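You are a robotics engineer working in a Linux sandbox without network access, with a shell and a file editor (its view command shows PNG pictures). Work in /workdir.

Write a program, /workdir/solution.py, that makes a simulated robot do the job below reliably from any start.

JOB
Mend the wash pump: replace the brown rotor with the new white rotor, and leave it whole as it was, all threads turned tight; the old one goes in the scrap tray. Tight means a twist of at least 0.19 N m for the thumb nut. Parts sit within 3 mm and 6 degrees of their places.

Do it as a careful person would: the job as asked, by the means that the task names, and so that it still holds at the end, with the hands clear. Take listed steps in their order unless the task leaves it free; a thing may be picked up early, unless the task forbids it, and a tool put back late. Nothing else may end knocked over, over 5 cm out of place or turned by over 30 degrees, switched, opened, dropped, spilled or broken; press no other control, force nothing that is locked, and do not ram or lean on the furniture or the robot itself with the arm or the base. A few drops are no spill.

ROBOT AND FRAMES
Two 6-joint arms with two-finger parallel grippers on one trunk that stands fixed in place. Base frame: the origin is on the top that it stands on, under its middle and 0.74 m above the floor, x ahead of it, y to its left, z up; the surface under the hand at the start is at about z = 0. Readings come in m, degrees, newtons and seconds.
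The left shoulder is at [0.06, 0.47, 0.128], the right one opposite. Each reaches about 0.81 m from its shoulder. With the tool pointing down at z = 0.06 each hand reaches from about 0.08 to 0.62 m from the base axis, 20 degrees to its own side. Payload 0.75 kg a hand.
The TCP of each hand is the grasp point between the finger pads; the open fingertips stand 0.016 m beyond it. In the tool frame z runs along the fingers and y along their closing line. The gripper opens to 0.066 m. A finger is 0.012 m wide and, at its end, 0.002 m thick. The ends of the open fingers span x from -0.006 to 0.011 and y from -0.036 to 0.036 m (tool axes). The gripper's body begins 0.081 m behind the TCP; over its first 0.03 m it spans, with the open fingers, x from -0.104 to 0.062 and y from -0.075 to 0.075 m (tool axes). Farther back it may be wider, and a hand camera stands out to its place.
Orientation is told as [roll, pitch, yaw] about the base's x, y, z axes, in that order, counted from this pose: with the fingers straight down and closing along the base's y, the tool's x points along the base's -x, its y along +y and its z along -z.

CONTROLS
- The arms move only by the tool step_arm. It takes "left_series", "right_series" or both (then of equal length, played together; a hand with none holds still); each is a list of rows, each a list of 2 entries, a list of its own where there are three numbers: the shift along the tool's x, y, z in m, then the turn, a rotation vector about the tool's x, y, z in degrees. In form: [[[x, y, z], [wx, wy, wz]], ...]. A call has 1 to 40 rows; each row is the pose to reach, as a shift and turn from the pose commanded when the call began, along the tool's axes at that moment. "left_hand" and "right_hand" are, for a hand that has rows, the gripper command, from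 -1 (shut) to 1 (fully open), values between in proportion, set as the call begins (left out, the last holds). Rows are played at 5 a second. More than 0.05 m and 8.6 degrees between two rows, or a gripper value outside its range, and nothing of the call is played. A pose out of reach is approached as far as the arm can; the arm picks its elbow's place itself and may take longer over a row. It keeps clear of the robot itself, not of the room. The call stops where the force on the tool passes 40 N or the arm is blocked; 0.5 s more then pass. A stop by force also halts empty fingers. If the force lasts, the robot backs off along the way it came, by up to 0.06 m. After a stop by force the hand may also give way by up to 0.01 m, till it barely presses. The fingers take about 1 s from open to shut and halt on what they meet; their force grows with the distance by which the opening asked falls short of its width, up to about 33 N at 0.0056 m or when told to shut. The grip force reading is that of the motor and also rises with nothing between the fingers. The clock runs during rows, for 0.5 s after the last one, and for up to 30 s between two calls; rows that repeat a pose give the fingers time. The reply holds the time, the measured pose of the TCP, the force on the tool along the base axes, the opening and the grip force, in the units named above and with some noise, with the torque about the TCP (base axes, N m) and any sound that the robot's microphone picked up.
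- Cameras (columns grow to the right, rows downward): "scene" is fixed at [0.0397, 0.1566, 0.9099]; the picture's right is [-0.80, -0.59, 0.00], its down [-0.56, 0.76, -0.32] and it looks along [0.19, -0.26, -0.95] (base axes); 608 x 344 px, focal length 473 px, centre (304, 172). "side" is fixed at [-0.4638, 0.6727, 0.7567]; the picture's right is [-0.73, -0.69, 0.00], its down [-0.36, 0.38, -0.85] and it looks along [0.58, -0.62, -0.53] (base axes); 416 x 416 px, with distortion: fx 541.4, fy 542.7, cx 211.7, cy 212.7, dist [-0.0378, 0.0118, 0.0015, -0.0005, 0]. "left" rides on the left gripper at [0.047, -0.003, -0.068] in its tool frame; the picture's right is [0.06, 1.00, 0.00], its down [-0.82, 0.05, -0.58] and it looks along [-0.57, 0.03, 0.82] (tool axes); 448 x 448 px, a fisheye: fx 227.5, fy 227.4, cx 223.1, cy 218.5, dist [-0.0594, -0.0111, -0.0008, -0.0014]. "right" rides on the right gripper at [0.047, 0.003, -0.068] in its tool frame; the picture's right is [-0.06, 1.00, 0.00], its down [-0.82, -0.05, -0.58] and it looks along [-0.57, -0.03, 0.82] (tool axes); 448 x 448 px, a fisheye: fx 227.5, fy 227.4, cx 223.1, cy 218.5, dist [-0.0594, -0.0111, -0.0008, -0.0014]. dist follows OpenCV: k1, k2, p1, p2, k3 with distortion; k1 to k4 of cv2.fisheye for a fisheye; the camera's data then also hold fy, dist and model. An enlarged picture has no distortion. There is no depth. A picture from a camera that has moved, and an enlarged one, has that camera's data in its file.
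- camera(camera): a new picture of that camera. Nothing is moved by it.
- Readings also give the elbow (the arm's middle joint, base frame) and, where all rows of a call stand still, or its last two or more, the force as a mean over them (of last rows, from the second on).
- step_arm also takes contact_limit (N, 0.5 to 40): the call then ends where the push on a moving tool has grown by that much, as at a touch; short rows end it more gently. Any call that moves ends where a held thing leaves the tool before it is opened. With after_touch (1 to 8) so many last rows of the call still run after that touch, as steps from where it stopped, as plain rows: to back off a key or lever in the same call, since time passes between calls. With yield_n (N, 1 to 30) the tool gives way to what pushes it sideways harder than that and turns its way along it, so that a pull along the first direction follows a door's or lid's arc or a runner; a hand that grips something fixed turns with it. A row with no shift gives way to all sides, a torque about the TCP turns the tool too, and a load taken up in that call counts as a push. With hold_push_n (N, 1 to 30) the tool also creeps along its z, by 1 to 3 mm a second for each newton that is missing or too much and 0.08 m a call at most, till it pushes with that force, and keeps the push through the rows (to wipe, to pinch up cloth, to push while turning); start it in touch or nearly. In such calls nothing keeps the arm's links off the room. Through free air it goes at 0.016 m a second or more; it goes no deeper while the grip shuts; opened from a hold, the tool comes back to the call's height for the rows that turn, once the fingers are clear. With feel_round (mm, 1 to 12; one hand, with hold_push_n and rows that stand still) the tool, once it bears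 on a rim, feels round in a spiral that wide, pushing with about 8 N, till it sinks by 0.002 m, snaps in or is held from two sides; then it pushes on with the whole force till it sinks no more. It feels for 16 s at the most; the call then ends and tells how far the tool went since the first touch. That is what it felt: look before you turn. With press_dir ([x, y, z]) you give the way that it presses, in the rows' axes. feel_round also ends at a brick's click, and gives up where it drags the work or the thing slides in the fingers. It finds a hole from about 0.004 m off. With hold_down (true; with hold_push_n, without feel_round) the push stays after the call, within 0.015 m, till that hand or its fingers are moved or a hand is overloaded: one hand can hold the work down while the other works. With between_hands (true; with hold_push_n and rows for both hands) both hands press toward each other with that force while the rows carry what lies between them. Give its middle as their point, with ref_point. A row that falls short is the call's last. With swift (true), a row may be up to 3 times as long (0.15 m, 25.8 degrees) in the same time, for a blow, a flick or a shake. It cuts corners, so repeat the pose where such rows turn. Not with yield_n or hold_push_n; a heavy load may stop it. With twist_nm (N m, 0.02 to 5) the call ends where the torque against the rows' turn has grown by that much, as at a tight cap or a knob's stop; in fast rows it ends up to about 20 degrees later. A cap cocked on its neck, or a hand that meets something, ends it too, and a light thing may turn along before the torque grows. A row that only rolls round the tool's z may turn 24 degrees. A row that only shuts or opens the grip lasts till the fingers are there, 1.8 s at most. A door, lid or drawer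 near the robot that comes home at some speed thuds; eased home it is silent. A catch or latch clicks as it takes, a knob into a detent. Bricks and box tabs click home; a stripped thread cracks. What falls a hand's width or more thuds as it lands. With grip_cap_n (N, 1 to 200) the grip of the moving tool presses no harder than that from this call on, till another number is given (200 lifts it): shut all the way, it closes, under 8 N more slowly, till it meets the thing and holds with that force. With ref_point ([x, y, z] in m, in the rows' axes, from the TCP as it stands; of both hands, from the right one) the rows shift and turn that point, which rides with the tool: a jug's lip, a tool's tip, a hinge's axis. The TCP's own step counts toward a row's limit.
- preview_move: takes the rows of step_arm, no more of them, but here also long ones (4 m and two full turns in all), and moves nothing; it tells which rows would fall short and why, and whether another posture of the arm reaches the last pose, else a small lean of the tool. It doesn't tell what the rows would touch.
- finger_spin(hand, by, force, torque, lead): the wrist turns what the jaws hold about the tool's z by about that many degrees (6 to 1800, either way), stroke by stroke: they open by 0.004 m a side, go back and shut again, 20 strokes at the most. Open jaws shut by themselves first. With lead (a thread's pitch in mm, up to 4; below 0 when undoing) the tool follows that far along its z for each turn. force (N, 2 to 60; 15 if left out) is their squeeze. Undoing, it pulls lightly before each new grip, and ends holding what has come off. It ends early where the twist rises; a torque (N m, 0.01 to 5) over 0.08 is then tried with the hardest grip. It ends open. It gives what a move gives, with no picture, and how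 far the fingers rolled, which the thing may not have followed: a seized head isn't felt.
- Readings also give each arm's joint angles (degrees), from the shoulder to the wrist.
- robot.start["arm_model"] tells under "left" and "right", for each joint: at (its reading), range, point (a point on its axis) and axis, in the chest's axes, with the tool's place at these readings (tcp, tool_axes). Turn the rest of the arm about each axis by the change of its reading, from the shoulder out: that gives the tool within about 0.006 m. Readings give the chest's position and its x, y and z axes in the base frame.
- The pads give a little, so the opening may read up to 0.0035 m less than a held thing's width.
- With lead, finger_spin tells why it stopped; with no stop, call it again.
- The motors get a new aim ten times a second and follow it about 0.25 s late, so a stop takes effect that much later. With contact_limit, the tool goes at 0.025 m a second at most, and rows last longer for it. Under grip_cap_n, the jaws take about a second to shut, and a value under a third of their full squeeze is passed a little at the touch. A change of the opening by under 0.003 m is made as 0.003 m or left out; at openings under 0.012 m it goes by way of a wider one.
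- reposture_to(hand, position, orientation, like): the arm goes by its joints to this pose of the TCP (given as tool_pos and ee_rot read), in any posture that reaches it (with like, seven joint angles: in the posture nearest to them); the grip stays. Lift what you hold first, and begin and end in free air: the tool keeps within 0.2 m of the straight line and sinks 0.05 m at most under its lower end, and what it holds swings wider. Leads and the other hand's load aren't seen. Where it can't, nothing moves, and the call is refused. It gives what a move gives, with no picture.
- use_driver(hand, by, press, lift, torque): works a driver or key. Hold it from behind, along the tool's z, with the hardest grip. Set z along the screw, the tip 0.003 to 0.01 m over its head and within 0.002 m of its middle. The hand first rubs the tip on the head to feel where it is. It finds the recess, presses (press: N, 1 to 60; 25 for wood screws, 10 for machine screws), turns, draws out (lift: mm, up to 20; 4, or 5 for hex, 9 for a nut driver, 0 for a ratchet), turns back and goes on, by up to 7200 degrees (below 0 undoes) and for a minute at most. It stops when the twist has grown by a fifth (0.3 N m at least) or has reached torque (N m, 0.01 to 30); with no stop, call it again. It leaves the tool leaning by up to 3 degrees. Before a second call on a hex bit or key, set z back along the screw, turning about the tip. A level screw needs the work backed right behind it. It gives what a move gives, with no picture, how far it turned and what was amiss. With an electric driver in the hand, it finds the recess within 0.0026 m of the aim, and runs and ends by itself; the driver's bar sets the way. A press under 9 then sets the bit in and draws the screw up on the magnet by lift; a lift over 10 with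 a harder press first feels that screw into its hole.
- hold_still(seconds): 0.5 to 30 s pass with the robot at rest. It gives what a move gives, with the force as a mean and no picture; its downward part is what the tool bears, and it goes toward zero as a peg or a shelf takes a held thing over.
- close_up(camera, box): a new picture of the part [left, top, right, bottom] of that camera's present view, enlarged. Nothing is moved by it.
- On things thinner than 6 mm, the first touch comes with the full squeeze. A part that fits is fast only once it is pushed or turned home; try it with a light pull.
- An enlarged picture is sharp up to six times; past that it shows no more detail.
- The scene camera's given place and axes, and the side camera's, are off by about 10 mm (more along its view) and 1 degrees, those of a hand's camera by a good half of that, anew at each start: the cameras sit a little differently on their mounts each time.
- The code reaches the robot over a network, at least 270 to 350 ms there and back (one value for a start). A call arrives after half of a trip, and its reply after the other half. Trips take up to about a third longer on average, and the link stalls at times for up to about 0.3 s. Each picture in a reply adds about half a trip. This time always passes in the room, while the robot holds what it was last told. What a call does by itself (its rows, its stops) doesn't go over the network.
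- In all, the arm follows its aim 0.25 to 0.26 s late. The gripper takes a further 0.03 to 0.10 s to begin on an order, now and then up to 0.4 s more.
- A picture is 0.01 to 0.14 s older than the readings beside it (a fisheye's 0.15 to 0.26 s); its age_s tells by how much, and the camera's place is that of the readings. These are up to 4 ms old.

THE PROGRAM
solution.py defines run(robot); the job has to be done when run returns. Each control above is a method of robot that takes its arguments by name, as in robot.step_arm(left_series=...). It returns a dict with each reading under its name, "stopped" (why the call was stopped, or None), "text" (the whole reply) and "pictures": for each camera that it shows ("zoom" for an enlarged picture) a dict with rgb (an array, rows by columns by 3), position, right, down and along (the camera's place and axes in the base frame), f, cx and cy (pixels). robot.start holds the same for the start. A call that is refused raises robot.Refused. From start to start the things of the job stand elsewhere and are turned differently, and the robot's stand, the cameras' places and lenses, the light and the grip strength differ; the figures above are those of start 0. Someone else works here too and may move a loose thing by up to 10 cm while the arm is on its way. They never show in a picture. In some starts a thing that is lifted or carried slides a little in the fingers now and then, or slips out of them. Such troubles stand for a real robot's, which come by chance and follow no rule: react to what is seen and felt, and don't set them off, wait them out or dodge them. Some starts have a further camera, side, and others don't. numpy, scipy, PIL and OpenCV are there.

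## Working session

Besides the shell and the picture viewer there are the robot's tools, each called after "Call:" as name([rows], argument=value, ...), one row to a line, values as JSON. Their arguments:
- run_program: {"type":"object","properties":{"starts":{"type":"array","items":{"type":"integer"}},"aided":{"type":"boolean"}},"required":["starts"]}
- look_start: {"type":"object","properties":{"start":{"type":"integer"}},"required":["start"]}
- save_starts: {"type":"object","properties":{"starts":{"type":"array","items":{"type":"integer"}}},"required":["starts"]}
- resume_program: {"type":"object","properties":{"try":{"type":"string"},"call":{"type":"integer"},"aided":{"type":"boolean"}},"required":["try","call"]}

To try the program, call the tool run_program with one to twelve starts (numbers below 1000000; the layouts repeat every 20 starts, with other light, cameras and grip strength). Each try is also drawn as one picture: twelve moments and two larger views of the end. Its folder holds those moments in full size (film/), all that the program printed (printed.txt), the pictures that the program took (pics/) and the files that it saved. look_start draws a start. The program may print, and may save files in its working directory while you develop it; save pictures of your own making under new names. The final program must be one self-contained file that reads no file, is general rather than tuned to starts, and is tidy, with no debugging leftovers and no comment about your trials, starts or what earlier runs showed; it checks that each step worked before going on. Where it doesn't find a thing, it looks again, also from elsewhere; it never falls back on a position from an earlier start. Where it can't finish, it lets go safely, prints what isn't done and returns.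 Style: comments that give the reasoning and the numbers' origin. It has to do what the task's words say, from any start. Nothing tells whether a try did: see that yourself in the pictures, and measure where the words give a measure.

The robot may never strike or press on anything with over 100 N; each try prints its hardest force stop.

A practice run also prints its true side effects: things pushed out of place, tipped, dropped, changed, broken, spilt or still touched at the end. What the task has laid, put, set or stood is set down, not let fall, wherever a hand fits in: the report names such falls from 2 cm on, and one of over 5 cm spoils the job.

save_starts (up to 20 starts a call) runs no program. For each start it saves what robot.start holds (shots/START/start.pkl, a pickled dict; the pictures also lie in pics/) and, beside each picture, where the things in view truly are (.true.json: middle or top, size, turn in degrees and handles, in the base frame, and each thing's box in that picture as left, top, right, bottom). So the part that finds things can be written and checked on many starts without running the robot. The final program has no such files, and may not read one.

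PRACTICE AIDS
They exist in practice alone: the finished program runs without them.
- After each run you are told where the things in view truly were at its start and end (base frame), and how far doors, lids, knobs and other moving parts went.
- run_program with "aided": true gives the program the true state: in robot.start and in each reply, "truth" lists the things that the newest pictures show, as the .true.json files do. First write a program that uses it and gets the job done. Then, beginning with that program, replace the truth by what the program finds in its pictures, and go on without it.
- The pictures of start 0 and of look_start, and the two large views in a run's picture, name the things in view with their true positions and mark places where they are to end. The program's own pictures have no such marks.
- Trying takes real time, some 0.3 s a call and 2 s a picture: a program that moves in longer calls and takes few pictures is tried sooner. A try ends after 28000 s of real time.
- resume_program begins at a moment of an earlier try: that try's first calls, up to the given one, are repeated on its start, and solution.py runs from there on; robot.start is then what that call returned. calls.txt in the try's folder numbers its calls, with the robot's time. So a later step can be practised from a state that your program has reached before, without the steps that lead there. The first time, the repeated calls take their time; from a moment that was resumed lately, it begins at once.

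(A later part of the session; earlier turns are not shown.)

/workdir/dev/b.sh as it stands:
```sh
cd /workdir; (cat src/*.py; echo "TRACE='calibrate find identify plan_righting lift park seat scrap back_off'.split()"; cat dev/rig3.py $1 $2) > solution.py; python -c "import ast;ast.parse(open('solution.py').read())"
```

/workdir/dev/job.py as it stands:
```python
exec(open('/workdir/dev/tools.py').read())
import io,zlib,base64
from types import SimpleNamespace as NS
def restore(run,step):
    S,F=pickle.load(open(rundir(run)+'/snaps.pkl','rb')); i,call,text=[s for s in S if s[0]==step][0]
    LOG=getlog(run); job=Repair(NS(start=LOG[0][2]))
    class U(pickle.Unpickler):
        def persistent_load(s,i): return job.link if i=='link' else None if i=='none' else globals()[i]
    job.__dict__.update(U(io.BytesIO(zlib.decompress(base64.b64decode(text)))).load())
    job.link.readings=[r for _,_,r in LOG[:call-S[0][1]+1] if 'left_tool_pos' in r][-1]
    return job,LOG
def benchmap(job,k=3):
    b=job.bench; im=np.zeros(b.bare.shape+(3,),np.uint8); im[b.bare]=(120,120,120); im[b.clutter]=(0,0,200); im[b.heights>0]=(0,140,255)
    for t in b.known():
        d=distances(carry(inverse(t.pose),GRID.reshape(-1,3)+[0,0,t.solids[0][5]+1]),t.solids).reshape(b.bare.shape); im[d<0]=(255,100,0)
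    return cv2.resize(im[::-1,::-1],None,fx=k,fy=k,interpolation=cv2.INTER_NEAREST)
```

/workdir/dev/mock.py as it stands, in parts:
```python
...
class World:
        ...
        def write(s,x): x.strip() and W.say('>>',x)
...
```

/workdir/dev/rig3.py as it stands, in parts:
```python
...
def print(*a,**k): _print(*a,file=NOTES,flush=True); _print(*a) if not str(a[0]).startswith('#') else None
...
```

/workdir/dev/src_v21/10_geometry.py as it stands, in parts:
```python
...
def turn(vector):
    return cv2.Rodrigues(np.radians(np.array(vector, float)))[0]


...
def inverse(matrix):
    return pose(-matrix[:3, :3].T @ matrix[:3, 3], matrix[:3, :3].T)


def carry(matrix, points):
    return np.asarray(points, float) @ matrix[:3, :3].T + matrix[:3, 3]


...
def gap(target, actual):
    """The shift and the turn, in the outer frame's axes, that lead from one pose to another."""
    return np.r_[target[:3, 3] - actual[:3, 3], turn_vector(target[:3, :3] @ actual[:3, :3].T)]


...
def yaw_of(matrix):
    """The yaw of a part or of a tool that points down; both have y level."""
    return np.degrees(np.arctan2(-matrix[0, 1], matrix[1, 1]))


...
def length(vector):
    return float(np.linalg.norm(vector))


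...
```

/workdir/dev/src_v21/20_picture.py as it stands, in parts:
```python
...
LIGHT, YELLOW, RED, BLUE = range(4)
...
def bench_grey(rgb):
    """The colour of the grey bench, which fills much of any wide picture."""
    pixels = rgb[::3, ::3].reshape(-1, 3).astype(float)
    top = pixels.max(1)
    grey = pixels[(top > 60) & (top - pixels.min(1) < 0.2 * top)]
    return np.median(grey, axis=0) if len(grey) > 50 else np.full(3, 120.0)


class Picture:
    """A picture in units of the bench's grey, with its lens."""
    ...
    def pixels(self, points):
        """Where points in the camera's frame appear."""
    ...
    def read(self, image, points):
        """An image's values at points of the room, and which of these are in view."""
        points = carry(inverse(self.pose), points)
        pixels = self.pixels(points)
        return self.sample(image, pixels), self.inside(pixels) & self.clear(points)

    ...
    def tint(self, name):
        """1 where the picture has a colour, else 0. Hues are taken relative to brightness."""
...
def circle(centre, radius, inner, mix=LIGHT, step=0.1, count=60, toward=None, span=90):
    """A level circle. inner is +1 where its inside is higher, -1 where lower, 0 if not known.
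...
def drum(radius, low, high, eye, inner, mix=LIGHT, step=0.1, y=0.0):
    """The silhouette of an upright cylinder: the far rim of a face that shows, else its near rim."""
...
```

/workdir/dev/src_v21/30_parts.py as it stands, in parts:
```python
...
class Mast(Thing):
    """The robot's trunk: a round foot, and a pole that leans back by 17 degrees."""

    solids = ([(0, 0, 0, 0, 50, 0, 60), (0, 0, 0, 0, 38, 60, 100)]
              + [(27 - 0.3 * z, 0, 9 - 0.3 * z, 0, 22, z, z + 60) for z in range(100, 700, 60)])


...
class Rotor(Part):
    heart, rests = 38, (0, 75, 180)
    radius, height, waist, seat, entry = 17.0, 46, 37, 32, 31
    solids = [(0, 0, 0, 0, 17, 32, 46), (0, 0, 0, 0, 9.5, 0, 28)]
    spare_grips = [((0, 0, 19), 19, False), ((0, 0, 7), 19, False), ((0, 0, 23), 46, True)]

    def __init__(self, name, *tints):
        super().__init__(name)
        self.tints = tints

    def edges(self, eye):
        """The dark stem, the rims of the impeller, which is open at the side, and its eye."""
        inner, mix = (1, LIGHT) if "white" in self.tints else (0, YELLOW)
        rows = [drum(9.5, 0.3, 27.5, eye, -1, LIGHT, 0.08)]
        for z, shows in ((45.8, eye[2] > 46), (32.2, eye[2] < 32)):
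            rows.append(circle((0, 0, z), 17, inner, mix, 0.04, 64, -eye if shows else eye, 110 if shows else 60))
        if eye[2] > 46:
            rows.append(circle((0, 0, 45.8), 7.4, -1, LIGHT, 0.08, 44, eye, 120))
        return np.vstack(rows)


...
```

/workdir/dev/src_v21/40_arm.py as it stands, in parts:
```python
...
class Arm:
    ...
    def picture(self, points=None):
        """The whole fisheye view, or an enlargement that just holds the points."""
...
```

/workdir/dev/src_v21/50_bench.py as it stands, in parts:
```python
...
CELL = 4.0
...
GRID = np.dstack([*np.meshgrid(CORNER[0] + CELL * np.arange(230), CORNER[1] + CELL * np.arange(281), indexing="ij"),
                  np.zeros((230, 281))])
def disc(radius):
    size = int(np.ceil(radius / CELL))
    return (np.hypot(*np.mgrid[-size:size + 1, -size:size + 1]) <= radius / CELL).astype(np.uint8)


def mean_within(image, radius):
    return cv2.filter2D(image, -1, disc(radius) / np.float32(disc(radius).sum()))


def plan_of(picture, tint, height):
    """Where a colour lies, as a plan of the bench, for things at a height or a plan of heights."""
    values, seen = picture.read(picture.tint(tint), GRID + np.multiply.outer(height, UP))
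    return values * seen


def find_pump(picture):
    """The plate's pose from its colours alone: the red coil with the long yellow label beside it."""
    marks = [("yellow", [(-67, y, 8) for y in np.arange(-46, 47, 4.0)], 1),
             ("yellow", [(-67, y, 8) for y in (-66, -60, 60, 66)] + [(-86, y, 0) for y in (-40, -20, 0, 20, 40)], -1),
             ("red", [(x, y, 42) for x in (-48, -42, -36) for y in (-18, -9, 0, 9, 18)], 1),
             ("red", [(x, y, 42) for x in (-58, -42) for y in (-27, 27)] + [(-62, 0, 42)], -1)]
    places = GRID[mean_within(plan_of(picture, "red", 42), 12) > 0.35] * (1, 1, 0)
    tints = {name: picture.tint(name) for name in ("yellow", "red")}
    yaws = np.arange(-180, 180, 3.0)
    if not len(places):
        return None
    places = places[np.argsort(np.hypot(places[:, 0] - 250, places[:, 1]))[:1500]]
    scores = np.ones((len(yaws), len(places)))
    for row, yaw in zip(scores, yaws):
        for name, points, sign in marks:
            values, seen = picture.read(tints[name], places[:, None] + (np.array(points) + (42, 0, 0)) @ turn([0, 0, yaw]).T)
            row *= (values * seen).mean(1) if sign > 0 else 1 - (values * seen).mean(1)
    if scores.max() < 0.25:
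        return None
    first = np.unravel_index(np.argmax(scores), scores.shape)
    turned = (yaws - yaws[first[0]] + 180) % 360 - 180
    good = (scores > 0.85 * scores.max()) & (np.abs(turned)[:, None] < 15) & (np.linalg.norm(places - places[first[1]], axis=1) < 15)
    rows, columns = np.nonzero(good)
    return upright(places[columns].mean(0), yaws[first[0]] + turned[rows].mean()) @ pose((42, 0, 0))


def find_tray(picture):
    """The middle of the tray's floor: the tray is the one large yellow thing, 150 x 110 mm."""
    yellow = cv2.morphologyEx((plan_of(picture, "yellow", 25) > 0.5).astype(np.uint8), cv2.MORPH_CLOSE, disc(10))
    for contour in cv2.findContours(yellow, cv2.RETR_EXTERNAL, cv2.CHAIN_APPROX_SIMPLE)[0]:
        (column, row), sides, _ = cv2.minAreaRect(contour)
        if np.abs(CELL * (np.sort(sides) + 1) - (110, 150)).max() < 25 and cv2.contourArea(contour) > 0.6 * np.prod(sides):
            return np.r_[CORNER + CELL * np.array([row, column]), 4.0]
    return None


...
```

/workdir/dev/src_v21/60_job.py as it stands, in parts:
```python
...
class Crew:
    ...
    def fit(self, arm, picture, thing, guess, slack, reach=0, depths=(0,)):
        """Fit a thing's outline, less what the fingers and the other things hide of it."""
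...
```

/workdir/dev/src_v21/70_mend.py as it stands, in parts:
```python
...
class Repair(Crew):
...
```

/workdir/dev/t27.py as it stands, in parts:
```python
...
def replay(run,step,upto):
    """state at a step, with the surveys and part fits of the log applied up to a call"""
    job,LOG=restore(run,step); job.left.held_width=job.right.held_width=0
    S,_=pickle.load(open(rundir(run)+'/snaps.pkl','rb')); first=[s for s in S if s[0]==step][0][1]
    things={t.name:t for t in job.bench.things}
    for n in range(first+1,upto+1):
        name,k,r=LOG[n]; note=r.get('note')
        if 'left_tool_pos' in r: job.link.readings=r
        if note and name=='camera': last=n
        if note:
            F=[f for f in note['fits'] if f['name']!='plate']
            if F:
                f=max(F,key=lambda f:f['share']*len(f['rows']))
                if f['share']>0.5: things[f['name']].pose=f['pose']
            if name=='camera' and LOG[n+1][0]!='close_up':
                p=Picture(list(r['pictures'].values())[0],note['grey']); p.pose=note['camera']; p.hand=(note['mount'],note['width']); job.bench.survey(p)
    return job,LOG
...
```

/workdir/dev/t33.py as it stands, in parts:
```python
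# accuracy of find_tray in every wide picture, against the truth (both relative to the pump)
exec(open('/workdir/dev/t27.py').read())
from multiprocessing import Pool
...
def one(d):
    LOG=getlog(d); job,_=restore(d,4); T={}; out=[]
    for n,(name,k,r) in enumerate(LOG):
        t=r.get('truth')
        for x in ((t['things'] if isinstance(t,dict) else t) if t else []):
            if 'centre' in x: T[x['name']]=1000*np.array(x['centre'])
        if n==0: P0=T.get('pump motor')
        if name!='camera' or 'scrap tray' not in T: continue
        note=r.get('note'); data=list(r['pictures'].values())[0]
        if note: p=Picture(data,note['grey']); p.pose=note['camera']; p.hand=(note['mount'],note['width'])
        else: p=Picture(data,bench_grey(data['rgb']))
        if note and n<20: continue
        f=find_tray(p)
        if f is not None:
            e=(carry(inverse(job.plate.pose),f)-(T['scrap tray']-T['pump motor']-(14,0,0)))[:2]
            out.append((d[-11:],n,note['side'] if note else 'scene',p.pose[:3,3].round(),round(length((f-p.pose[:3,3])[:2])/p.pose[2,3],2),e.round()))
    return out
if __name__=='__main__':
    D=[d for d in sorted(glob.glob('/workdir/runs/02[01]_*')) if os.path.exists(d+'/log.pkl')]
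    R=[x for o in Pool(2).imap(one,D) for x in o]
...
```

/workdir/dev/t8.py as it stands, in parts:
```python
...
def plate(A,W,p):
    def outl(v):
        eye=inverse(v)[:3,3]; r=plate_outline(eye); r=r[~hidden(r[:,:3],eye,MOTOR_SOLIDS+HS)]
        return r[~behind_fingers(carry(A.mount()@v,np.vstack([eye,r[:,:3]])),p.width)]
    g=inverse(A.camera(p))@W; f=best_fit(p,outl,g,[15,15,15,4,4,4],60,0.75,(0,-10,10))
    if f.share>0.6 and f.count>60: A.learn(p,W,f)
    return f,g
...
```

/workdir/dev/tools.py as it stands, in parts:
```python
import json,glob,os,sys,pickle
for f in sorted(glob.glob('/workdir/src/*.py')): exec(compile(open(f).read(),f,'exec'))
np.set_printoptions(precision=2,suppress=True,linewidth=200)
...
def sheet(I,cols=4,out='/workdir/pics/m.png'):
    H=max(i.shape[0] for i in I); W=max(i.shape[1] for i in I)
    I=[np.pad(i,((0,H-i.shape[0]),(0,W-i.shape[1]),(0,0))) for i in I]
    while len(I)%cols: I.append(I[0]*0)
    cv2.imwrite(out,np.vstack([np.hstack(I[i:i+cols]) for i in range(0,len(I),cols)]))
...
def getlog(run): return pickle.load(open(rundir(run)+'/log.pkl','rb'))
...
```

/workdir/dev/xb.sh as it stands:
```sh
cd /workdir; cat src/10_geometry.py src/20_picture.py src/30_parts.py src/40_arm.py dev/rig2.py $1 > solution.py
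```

View /workdir/pics/m.png

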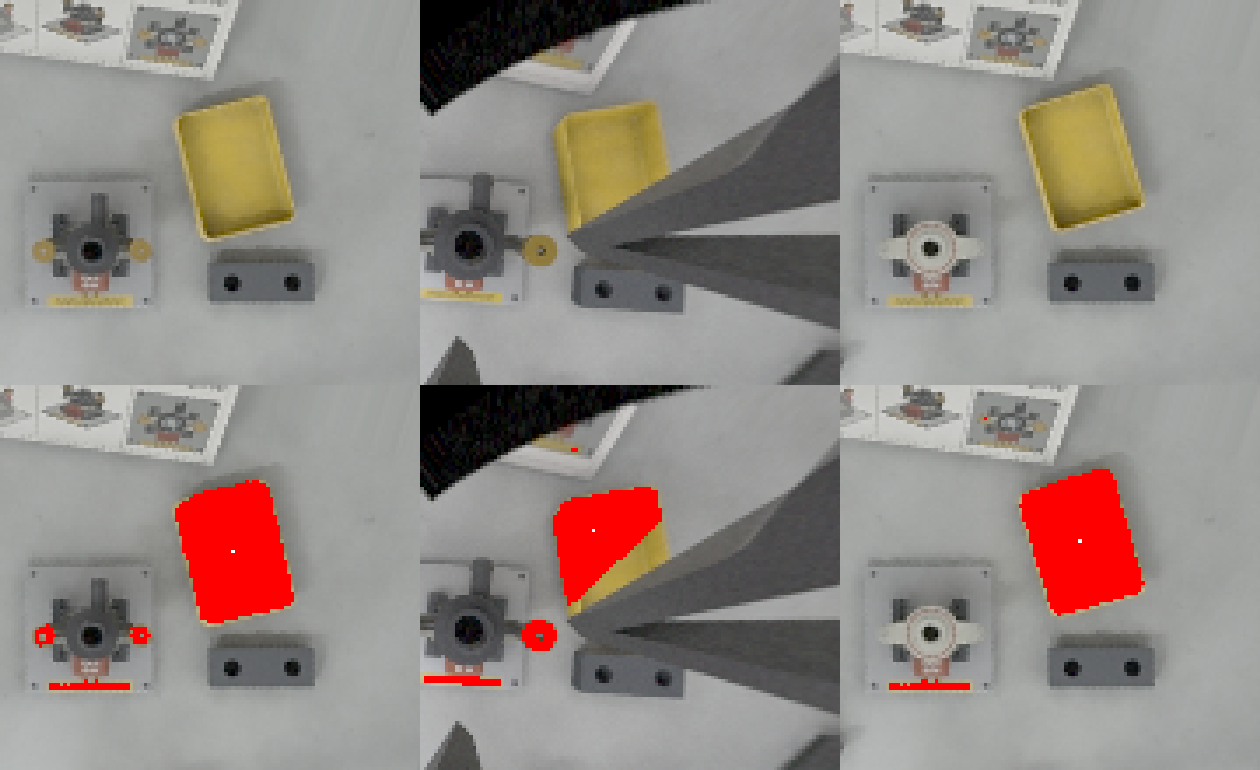

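```bash
cd /workdir && grep -H "STEP 1 " runs/0{19,20,21}_*/notes.txt | cut -c1-70; cat > /tmp/a.py <<'EOF'
exec(open('/workdir/dev/t27.py').read())
I=[]
for d in sorted(glob.glob('/workdir/runs/02[01]_*')):
    LOG=getlog(d); n=[i for i,l in enumerate(LOG) if l[0]=='camera'][0]; data=LOG[n][2]['pictures']['scene']; p=Picture(data,bench_grey(data['rgb']))
    t=LOG[0][2]['truth']; T={x['name']:x for x in (t['things'] if isinstance(t,dict) else t)}; c=1000*np.array(T['pump motor']['centre'])*(1,1,0)+(14,0,0)
    f=find_pump(p); print(d[-11:],n,None if f is None else ((f[:3,3]-c).round(),round(yaw_of(f),1)),mean_within(plan_of(p,'red',42),12)[80:150,100:190].max().round(2))
    u=p.pixels(carry(inverse(p.pose),c+(-30,0,30))).round().astype(int); s=np.s_[max(0,u[1]-45):u[1]+45,max(0,u[0]-45):u[0]+45]
    im=np.clip(np.sqrt(p.rgb)*170,0,255).astype(np.uint8)[:,:,::-1].copy(); im2=im.copy(); im2[p.tint('red')>0]=(0,0,255); im2[p.tint('yellow')>0]=(0,255,255)
    if f is None or length(f[:3,3]-c)>24 or abs(yaw_of(f))>2.5:
        for a in (im,im2): a=cv2.resize(a[s],None,fx=3,fy=3,interpolation=cv2.INTER_NEAREST); cv2.putText(a,d[-2:],(3,14),0,0.5,(0,255,0),1); I.append(a)
sheet(I,4)
EOF
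python /tmp/a.py
```

```text
runs/020_start40/notes.txt:#3 t=8 STEP 1 find the white rotor
runs/020_start41/notes.txt:#3 t=9 STEP 1 find the white rotor
runs/020_start42/notes.txt:#3 t=8 STEP 1 find the white rotor
runs/020_start45/notes.txt:#3 t=8 STEP 1 find the white rotor
runs/020_start47/notes.txt:#3 t=8 STEP 1 find the white rotor
runs/020_start50/notes.txt:#3 t=8 STEP 1 find the white rotor
runs/020_start51/notes.txt:#3 t=6 STEP 1 find the white rotor
runs/020_start52/notes.txt:#3 t=8 STEP 1 find the white rotor
runs/020_start54/notes.txt:#5 t=15 STEP 1 find the white rotor
runs/020_start55/notes.txt:#3 t=8 STEP 1 find the white rotor
runs/020_start56/notes.txt:#14 t=44 STEP 1 find the white rotor
runs/020_start59/notes.txt:#3 t=8 STEP 1 find the white rotor
runs/021_start60/notes.txt:#3 t=8 STEP 1 find the white rotor
runs/021_start61/notes.txt:#3 t=9 STEP 1 find the white rotor
runs/021_start62/notes.txt:#3 t=9 STEP 1 find the white rotor
runs/021_start63/notes.txt:#4 t=9 STEP 1 find the white rotor
runs/021_start65/notes.txt:#3 t=9 STEP 1 find the white rotor
runs/021_start67/notes.txt:#3 t=9 STEP 1 find the white rotor
runs/021_start69/notes.txt:#3 t=8 STEP 1 find the white rotor
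runs/021_start70/notes.txt:#5 t=16 STEP 1 find the white rotor
runs/021_start72/notes.txt:#3 t=8 STEP 1 find the white rotor
runs/021_start74/notes.txt:#3 t=8 STEP 1 find the white rotor
runs/021_start75/notes.txt:#3 t=8 STEP 1 find the white rotor
runs/021_start76/notes.txt:#14 t=46 STEP 1 find the white rotor
020_start40 3 (array([-0.,  5.,  0.]), np.float64(-1.5)) 0.64
020_start41 3 (array([  2., -15.,   0.]), np.float64(-1.5)) 0.59
020_start42 3 (array([16., -8.,  0.]), np.float64(-0.0)) 0.69
020_start45 3 (array([ 4., 32.,  0.]), np.float64(-0.0)) 0.74
020_start47 3 (array([ 9., -7.,  0.]), np.float64(-1.0)) 0.66
020_start50 3 (array([4., 6., 0.]), np.float64(-0.0)) 0.79
020_start51 3 (array([ -4., -30.,   0.]), np.float64(-0.0)) 0.58
020_start52 3 (array([28.,  1.,  0.]), np.float64(0.8)) 0.79
020_start54 3 None 0.33
020_start55 3 (array([-16.,   0.,   0.]), np.float64(-0.0)) 0.48
020_start56 3 None 0.36
020_start59 3 (array([9., 1., 0.]), np.float64(-1.2)) 0.79
021_start60 3 (array([ 20., -10.,   0.]), np.float64(-0.0)) 0.47
021_start61 3 (array([-14., -18.,   0.]), np.float64(-0.0)) 0.74
021_start62 3 (array([-4., -2.,  0.]), np.float64(-0.0)) 0.84
021_start63 4 (array([-6.,  4.,  0.]), np.float64(-0.0)) 0.53
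021_start65 3 (array([8., 0., 0.]), np.float64(-0.0)) 0.66
021_start67 3 (array([8., 1., 0.]), np.float64(-1.5)) 0.65
021_start69 3 (array([20.,  4.,  0.]), np.float64(-0.0)) 0.94
021_start70 3 None 0.35
021_start72 3 (array([ 6., -8.,  0.]), np.float64(-3.0)) 0.62
021_start74 3 (array([ 4., -6.,  0.]), np.float64(-0.0)) 0.65
021_start75 3 (array([12., 12.,  0.]), np.float64(-0.0)) 0.76
021_start76 3 None 0.52grep: runs/019_*/notes.txt: No such file or directory
```

View /workdir/pics/m.png

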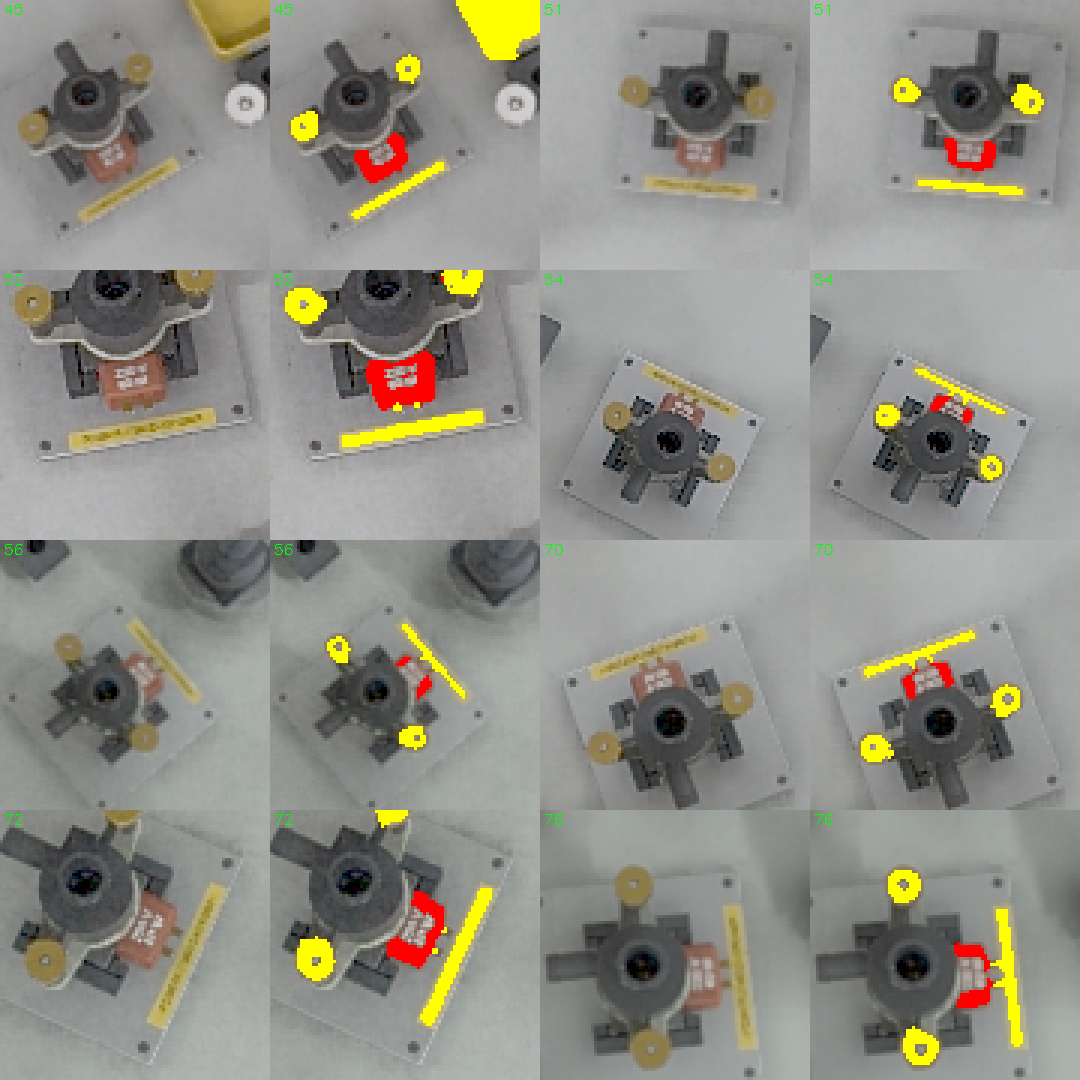

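```bash
cd /workdir && cat > dev/t34.py <<'EOF'
# scores of find_pump on and off the pump, in scene pictures and in hands' pictures
exec(open('/workdir/dev/t27.py').read())
from multiprocessing import Pool
cv2.setNumThreads(1)
def scores_of(picture,close):
    marks = [("yellow", [(-67, y, 8) for y in np.arange(-46, 47, 4.0)], 1),
             ("yellow", [(-67, y, 8) for y in (-66, -60, 60, 66)] + [(-86, y, 0) for y in (-40, -20, 0, 20, 40)], -1),
             ("red", [(x, y, 42) for x in (-48, -42, -36) for y in ((-18, -9, 0, 9, 18) if not close else (-17,-13,13,17))], 1),
             ("red", [(x, y, 42) for x in (-58, -42) for y in (-27, 27)] + [(-62, 0, 42)], -1)]
    places = GRID[mean_within(plan_of(picture, "red", 42), 20) > 0.1] * (1, 1, 0)
    tints = {name: picture.tint(name) for name in ("yellow", "red")}
    yaws = np.arange(-180, 180, 3.0)
    if not len(places): return places,np.zeros((120,0)),yaws
    places = places[np.argsort(np.hypot(places[:, 0] - 250, places[:, 1]))[:1500]]
    scores = np.ones((len(yaws), len(places)))
    for row, yaw in zip(scores, yaws):
        for name, points, sign in marks:
            values, seen = picture.read(tints[name], places[:, None] + (np.array(points) + (42, 0, 0)) @ turn([0, 0, yaw]).T)
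            row *= (values * seen).mean(1) if sign > 0 else 1 - (values * seen).mean(1)
    return places,scores,yaws
def one(d):
    LOG=getlog(d); N=[i for i,l in enumerate(LOG) if l[0]=='camera' and 'scene' in l[2]['pictures']]
    if not N or not LOG[0][2].get('truth'): return None
    data=LOG[N[0]][2]['pictures']['scene']; p=Picture(data,bench_grey(data['rgb']))
    t=LOG[0][2]['truth']; T={x['name']:x for x in (t['things'] if isinstance(t,dict) else t)}
    if 'pump motor' not in T: return None
    c=1000*np.array(T['pump motor']['centre'])*(1,1,0)+(14-42,0,0); out=[]
    for close in (0,1):
        P,S,Y=scores_of(p,close); on=(np.linalg.norm(P-c,axis=1)<45)[None]&(np.abs(Y)<25)[:,None]
        out+=[(S*on).max(initial=0),(S*~on).max(initial=0),len(P)]
    return d[-11:],np.array(out)
if __name__=='__main__':
    D=[d for d in sorted(glob.glob('/workdir/runs/01[3-9]_*')+glob.glob('/workdir/runs/02*_*')) if os.path.exists(d+'/log.pkl')]
    R=[r for r in Pool(2).imap(one,D) if r]
    for r in R:
        if r[1][[0,3]].min()<0.35 or r[1][[1,4]].max()>0.08: print(*r)
    A=np.array([r[1] for r in R]); print(len(A),A.min(0),A.max(0))
EOF
OMP_NUM_THREADS=1 timeout 570 python dev/t34.py
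```

```text
/013_start1 [  0.59   0.12 350.     0.91   0.3  350.  ]
/014_start1 [  0.59   0.12 350.     0.91   0.3  350.  ]
/014_start6 [  0.62   0.3  377.     0.96   0.29 377.  ]
/014_start9 [  0.58   0.12 376.     0.96   0.16 376.  ]
/016_start0 [  0.56   0.14 375.     0.9    0.16 375.  ]
016_start10 [  0.55   0.12 373.     0.99   0.17 373.  ]
016_start12 [  0.51   0.13 174.     0.92   0.13 174.  ]
016_start14 [  0.51   0.11 379.     0.93   0.15 379.  ]
016_start16 [  0.41   0.13 292.     0.89   0.32 292.  ]
016_start18 [  0.42   0.12 240.     0.72   0.23 240.  ]
016_start19 [  0.51   0.11 203.     0.98   0.14 203.  ]
/016_start2 [  0.59   0.14 411.     0.99   0.21 411.  ]
/016_start3 [  0.51   0.15 281.     0.89   0.29 281.  ]
/016_start5 [  0.62   0.13 253.     0.85   0.26 253.  ]
/016_start7 [  0.49   0.09 336.     0.9    0.15 336.  ]
/016_start9 [  0.58   0.12 376.     0.96   0.16 376.  ]
/017_start0 [  0.56   0.14 375.     0.9    0.16 375.  ]
/017_start1 [  0.59   0.12 350.     0.91   0.3  350.  ]
017_start11 [  0.62   0.22 294.     0.99   0.27 294.  ]
017_start13 [  0.55   0.11 354.     0.85   0.14 354.  ]
017_start15 [  0.55   0.09 321.     0.93   0.13 321.  ]
017_start16 [  0.41   0.13 298.     0.89   0.32 298.  ]
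017_start17 [  0.6    0.2  394.     0.78   0.25 394.  ]
/017_start2 [  0.59   0.14 411.     0.99   0.21 411.  ]
/017_start3 [  0.51   0.15 281.     0.89   0.29 281.  ]
/017_start4 [  0.69   0.14 454.     0.93   0.22 454.  ]
/017_start6 [  0.62   0.29 377.     0.96   0.29 377.  ]
/017_start8 [  0.61   0.12 323.     1.     0.19 323.  ]
018_start20 [  0.64   0.13 399.     1.     0.19 399.  ]
018_start21 [  0.7    0.12 443.     0.98   0.16 443.  ]
018_start22 [  0.69   0.12 442.     0.93   0.16 442.  ]
018_start23 [  0.64   0.11 417.     0.96   0.14 417.  ]
018_start24 [  0.54   0.1  356.     0.86   0.14 356.  ]
018_start26 [  0.69   0.15 458.     1.     0.2  458.  ]
018_start28 [  0.6    0.09 299.     0.99   0.14 299.  ]
018_start29 [  0.59   0.12 383.     0.95   0.19 383.  ]
018_start31 [  0.6    0.16 348.     0.96   0.16 348.  ]
018_start33 [  0.59   0.13 359.     0.86   0.24 359.  ]
018_start36 [  0.27   0.08 129.     0.63   0.11 129.  ]
018_start37 [  0.7    0.2  443.     0.88   0.27 443.  ]
020_start40 [  0.65   0.12 344.     0.85   0.13 344.  ]
020_start41 [  0.47   0.09 354.     0.95   0.16 354.  ]
020_start42 [  0.61   0.1  376.     0.96   0.15 376.  ]
020_start45 [  0.61   0.27 415.     0.95   0.25 415.  ]
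020_start47 [  0.64   0.11 327.     0.91   0.15 327.  ]
020_start50 [  0.71   0.15 432.     0.96   0.21 432.  ]
020_start51 [  0.56   0.18 314.     0.81   0.29 314.  ]
020_start52 [  0.66   0.16 490.     0.9    0.24 490.  ]
020_start54 [  0.3    0.07 101.     0.7    0.08 101.  ]
020_start55 [  0.54   0.12 333.     0.87   0.15 333.  ]
020_start56 [  0.27   0.07 121.     0.58   0.09 121.  ]
020_start59 [  0.52   0.12 374.     0.84   0.14 374.  ]
021_start60 [  0.43   0.09 328.     0.99   0.14 328.  ]
021_start61 [  0.7    0.24 410.     0.96   0.31 410.  ]
021_start62 [  0.7    0.19 494.     1.     0.25 494.  ]
021_start63 [  0.55   0.1  344.     0.95   0.14 344.  ]
021_start65 [  0.7    0.14 416.     1.     0.21 416.  ]
021_start67 [  0.59   0.11 311.     0.98   0.17 311.  ]
021_start69 [  0.61   0.15 452.     0.77   0.19 452.  ]
021_start70 [  0.38   0.08 140.     0.81   0.11 140.  ]
021_start72 [  0.67   0.13 282.     0.94   0.18 282.  ]
021_start74 [  0.61   0.12 416.     0.99   0.2  416.  ]
021_start75 [  0.66   0.15 418.     0.99   0.28 418.  ]
021_start76 [  0.46   0.17 214.     0.94   0.3  214.  ]
64 [  0.27   0.07 101.     0.58   0.08 101.  ] [  0.71   0.3  494.     1.     0.32 494.  ]
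```

```bash
cd /workdir && cat dev/ed.py && python - <<'EOF'
import re
def sub(f,a,b):
    s=open('/workdir/src/'+f).read(); assert s.count(a)==1,(f,a,s.count(a)); open('/workdir/src/'+f,'w').write(s.replace(a,b))
sub('50_bench.py','''("red", [(x, y, 42) for x in (-48, -42, -36) for y in (-18, -9, 0, 9, 18)], 1),''','''("red", [(x, y, 42) for x in (-48, -42, -36) for y in (-17, -13, 13, 17)], 1),   # beside its white lettering''')
sub('50_bench.py','''plan_of(picture, "red", 42), 12) > 0.35]''','''plan_of(picture, "red", 42), 20) > 0.1]''')
sub('50_bench.py','''if scores.max() < 0.25:''','''if scores.max() < 0.35:''')
sub('50_bench.py','''    """The middle of the tray's floor: the tray is the one large yellow thing, 150 x 110 mm."""
    yellow = cv2.morphologyEx((plan_of(picture, "yellow", 25) > 0.5).astype(np.uint8), cv2.MORPH_CLOSE, disc(10))
    for contour in cv2.findContours(yellow, cv2.RETR_EXTERNAL, cv2.CHAIN_APPROX_SIMPLE)[0]:
        (column, row), sides, _ = cv2.minAreaRect(contour)
        if np.abs(CELL * (np.sort(sides) + 1) - (110, 150)).max() < 25 and cv2.contourArea(contour) > 0.6 * np.prod(sides):
''','''    """The middle of the tray's floor, if all of it shows: the tray is the one large yellow thing, 150 x 110 mm."""
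    yellow = cv2.morphologyEx((plan_of(picture, "yellow", 25) > 0.5).astype(np.uint8), cv2.MORPH_CLOSE, disc(10))
    for contour in cv2.findContours(yellow, cv2.RETR_EXTERNAL, cv2.CHAIN_APPROX_SIMPLE)[0]:
        (column, row), sides, _ = cv2.minAreaRect(contour)
        if np.abs(CELL * (np.sort(sides) + 1) - (110, 150)).max() < 20 and cv2.contourArea(contour) > 0.8 * np.prod(sides):
''')
sub('30_parts.py','''    """The robot's trunk: a round foot, and a pole that leans back by 17 degrees."""

    solids = ([(0, 0, 0, 0, 50, 0, 60), (0, 0, 0, 0, 38, 60, 100)]
''','''    """The robot's trunk: a round foot, and a pole that leans back by 17 degrees. The arms' feet count with it."""

    solids = ([(0, 0, 0, 0, 50, 0, 60), (0, 0, 0, 0, 38, 60, 100)] + [(60, y, 60, y, 112, 0, 70) for y in (-470, 470)]
''')
sub('30_parts.py','''    spare_grips = [((0, 0, 19), 19, False), ((0, 0, 7), 19, False), ((0, 0, 23), 46, True)]
''','''    spare_grips = [((0, 0, 19), 19, False), ((0, 0, 7), 19, False), ((0, 0, 23), 46, True)]
    rough = 0.25
''')
sub('30_parts.py','''        """The dark stem, the rims of the impeller, which is open at the side, and its eye."""
        inner, mix = (1, LIGHT) if "white" in self.tints else (0, YELLOW)
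        rows = [drum(9.5, 0.3, 27.5, eye, -1, LIGHT, 0.08)]
''','''        """The stem, the rims of the impeller, which is open at the side, and its eye. The brown one shows by its hue."""
        stem, rim = ((-1, LIGHT, 0.08), (1, LIGHT, 0.04)) if "white" in self.tints else ((0, BLUE, 0.05), (0, YELLOW, 0.04))
        rows = [drum(9.5, 0.3, 27.5, eye, *stem)]
''')
sub('30_parts.py','''circle((0, 0, z), 17, inner, mix, 0.04, 64,''','''circle((0, 0, z), 17, *rim, 64,''')
EOF
OMP_NUM_THREADS=1 timeout 570 python dev/t33.py
cat > /tmp/a.py <<'EOF'
# does the larger roughness move the fitted foot of a held white rotor?
exec(open('/workdir/dev/t27.py').read())
D=[]
for d in sorted(glob.glob('/workdir/runs/021_*')):
    LOG=getlog(d); job=Repair(NS(start=LOG[0][2])); part=job.new_rotor
    for n,(name,k,r) in enumerate(LOG):
        note=r.get('note'); F=[f for f in note['fits'] if f['name']==part.name and f['held']] if note else []
        if not F: continue
        f=F[0]; p=Picture(list(r['pictures'].values())[0],note['grey']); p.pose=note['camera']; p.hand=(note['mount'],note['width'])
        arm=NS(mount=lambda:note['mount'],width=note['width'],held=None); job.plate.pose=job.motor.pose=f['plate']; G=[]
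        for Rotor.rough in (0.1,0.25): G.append(job.fit(arm,p,part,f['guess'],[2,2,4,3,3,2],40,(0,6,12)))
        D.append(np.r_[gap(G[0].pose,G[1].pose)[:5],G[0].share,G[1].share])
D=np.array(D); print(len(D),np.abs(D).mean(0),np.abs(D).max(0),D.min(0))
EOF
OMP_NUM_THREADS=1 python /tmp/a.py
```

```text
def sub(f,a,b,n=1):
    f='/workdir/'+f; s=open(f).read(); assert s.count(a)>=1,(f,a); open(f,'w').write(s.replace(a,b) if n==0 else s.replace(a,b,n))
def between(f,a,b,new):
    f='/workdir/'+f; s=open(f).read(); i=s.index(a); j=s.index(b,i) if b else len(s); open(f,'w').write(s[:i]+new+s[j:])
021_start70 3 scene [343.  51. 987.] 0.2 [ 11. -41.]
021_start70 38 scene [343.  51. 987.] 0.2 [ 12. -41.]
021_start70 447 scene [343.  51. 987.] 0.21 [ 10. -41.]
scene 108 [ 4.47 11.07 42.43 42.72]
left 50 [ 4.12  6.08 10.95 12.  ]
right 158 [ 2.    5.39 11.46 13.  ]
60 [0.05 0.1  0.11 0.11 0.05 0.79 0.86] [0.7  2.06 1.84 3.14 0.34 0.99 1.  ] [-0.45 -0.14 -1.84 -1.01 -0.34  0.46  0.53]
```

```bash
cd /workdir && sed -i 's/^        D.append(\(.*\))$/        D.append(\1)\n        if np.abs(D[-1][:3]).max()>0.4: print(d,n,D[-1]); I+=[draw(p,[g],k=400\/p.size[0],tag=f"{d[-2:]} {n}") for g in G]/; s/^D=\[\]/D=[]; I=[]/' /tmp/a.py && echo "sheet(I,4)" >> /tmp/a.py && OMP_NUM_THREADS=1 python /tmp/a.py; sed -n '/STEP 9/,/STEP 10/p' runs/021_start61/notes.txt | cut -c1-200
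```

```text
/workdir/runs/021_start61 352 [ 0.7   2.06  1.58  3.14 -0.23  0.46  0.53]
/workdir/runs/021_start61 353 [-0.45  0.69 -1.84 -1.01 -0.12  0.47  0.53]
/workdir/runs/021_start70 523 [ 0.29  0.4  -0.26  0.02 -0.34  0.68  0.86]
/workdir/runs/021_start74 320 [ 0.13  0.97 -0.39  0.54  0.    0.65  0.79]
60 [0.05 0.1  0.11 0.11 0.05 0.79 0.86] [0.7  2.06 1.84 3.14 0.34 0.99 1.  ] [-0.45 -0.14 -1.84 -1.01 -0.34  0.46  0.53]
#298 t=776 STEP 9 put in the white rotor
#298 t=776 find white rotor
#301 check white rotor [ -65.02 -128.97  -31.22    0.6    -0.05    0.05]
#309 t=812 lift right white rotor
#314 INJECT white rotor top [ 142.23 -118.6    46.51] 0.0
injected slip white rotortop; trying again
#314 t=822 back_off right
#316 t=827 find white rotor
#322 t=842 identify left white rotor 
#329 identify white rotor [179.4    2.68  25.44] | t63 y171 z8 0.61/0.29 c0.80/0.42 -66 | t177 y176 z107 0.49/0.00 c0.86/0.38 -9 | t138 y168 z96 0.41/0.00 c0.83/0.50 -36 | t156 y178 z101 0.40/0.67 c0.
#331 t=872 identify right white rotor 
#337 identify white rotor [ 148.42 -126.12   35.49] | t36 y1 z5 0.96/0.94 c0.51/0.22 95 | t23 y2 z1 0.57/0.36 c0.82/0.33 -92 | t17 y1 z3 0.59/0.28 c0.68/0.30 -120 | t18 y-2 z-2 0.43/0.36 c0.71/0.30 -1
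#340 check white rotor [ -65.34 -117.09  -27.7    33.69   10.95    4.7 ]
#340 t=893 plan_righting right white rotor
#350 t=934 lift right white rotor
#353 t=936 seat right
#358 t=953 park right
#366 t=979 find white rotor
#370 check white rotor [  27.63 -137.41  -31.28    0.57   -0.47   27.33]
#379 t=1018 lift right white rotor
#381 t=1021 seat right
#394 down white rotor [-0.09  0.67 22.09  0.41 -0.38  0.12]
#397 down white rotor [ 1.55  0.5   0.8   0.48 -0.78 -0.14]
#399 t=1080 find white rotor
#406 check white rotor [ 0.87 -0.52 -0.13 -0.64 -0.   36.53]
#406 t=1094 STEP 10 put in the diffuser ring
```

View /workdir/pics/m.png

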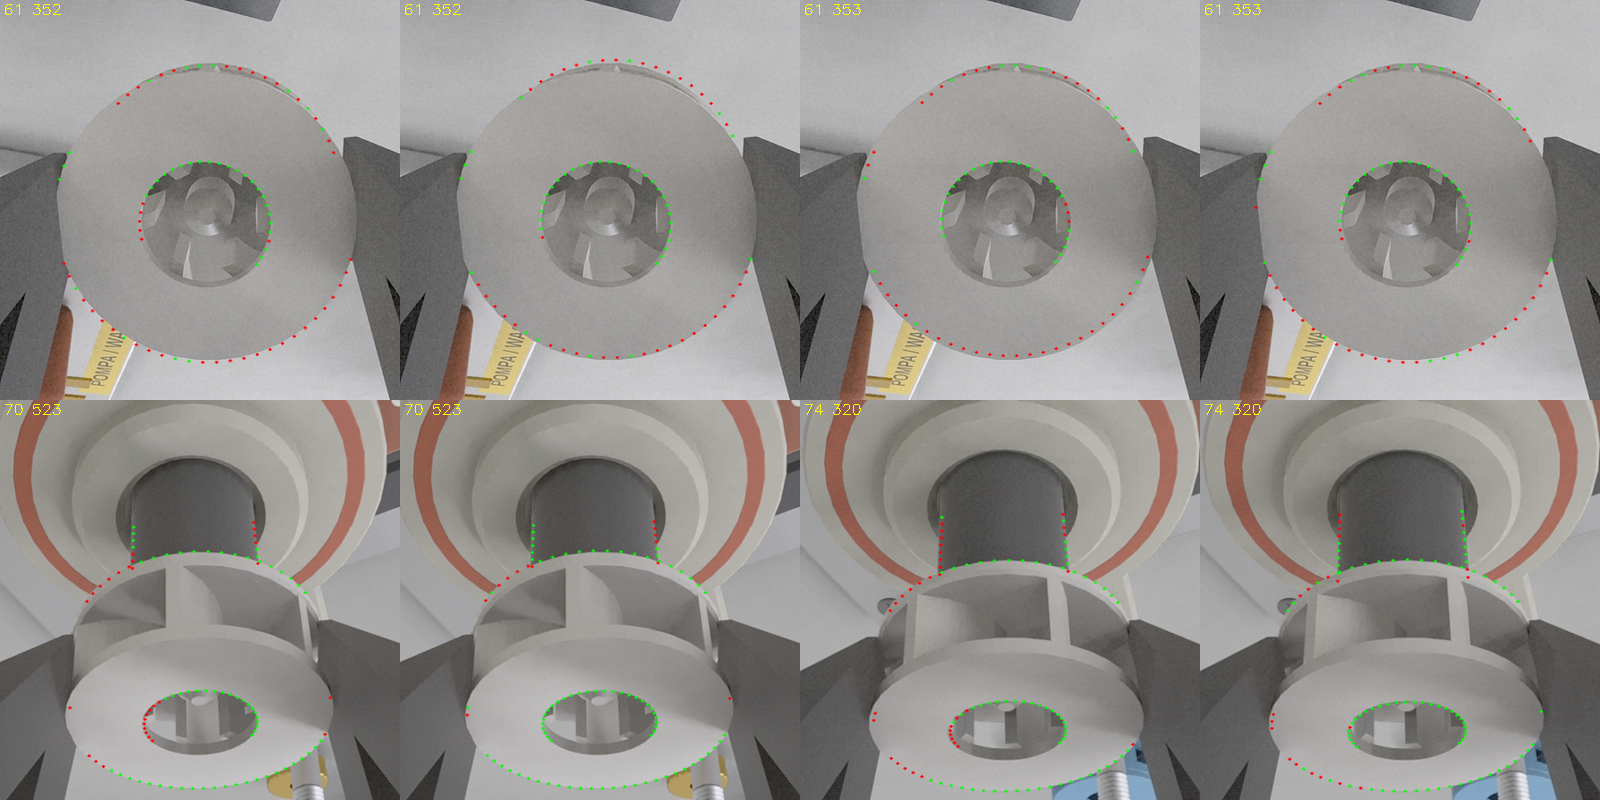

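```bash
cd /workdir && OMP_NUM_THREADS=1 timeout 575 python dev/mock.py 0 1 2>&1 | tail -30; mkdir -p dev/src_v22 && cp src/*.py dev/src_v22/ && sh dev/b.sh dev/exp_slip.py
```

```text
== (0, 100, 0.0) ok calls 460 cpu 30
== (1, 101, 0.0) ok calls 462 cpu 29
== (2, 102, 0.0) ok calls 459 cpu 31
== (3, 103, 0.0) ok calls 462 cpu 31
== (4, 104, 0.0) ok calls 455 cpu 28
== (5, 105, 0.0) ok calls 459 cpu 40
== (6, 106, 0.0) ok calls 461 cpu 29
== (7, 107, 0.0) ok calls 466 cpu 38
== (8, 108, 0.0) ok calls 458 cpu 29
== (9, 109, 0.0) ok calls 471 cpu 32
== (10, 110, 0.0) ok calls 467 cpu 45
== (11, 111, 0.0) ok calls 459 cpu 33
== (12, 112, 0.0) ok calls 461 cpu 33
== (13, 113, 0.0) ok calls 457 cpu 33
== (14, 114, 0.0) ok calls 461 cpu 42
== (15, 115, 0.0) ok calls 458 cpu 34
== (16, 116, 0.0) ok calls 469 cpu 45
== (17, 117, 0.0) ok calls 460 cpu 46
== (18, 118, 0.0) ok calls 457 cpu 29
== (19, 119, 0.0) ok calls 457 cpu 39
```

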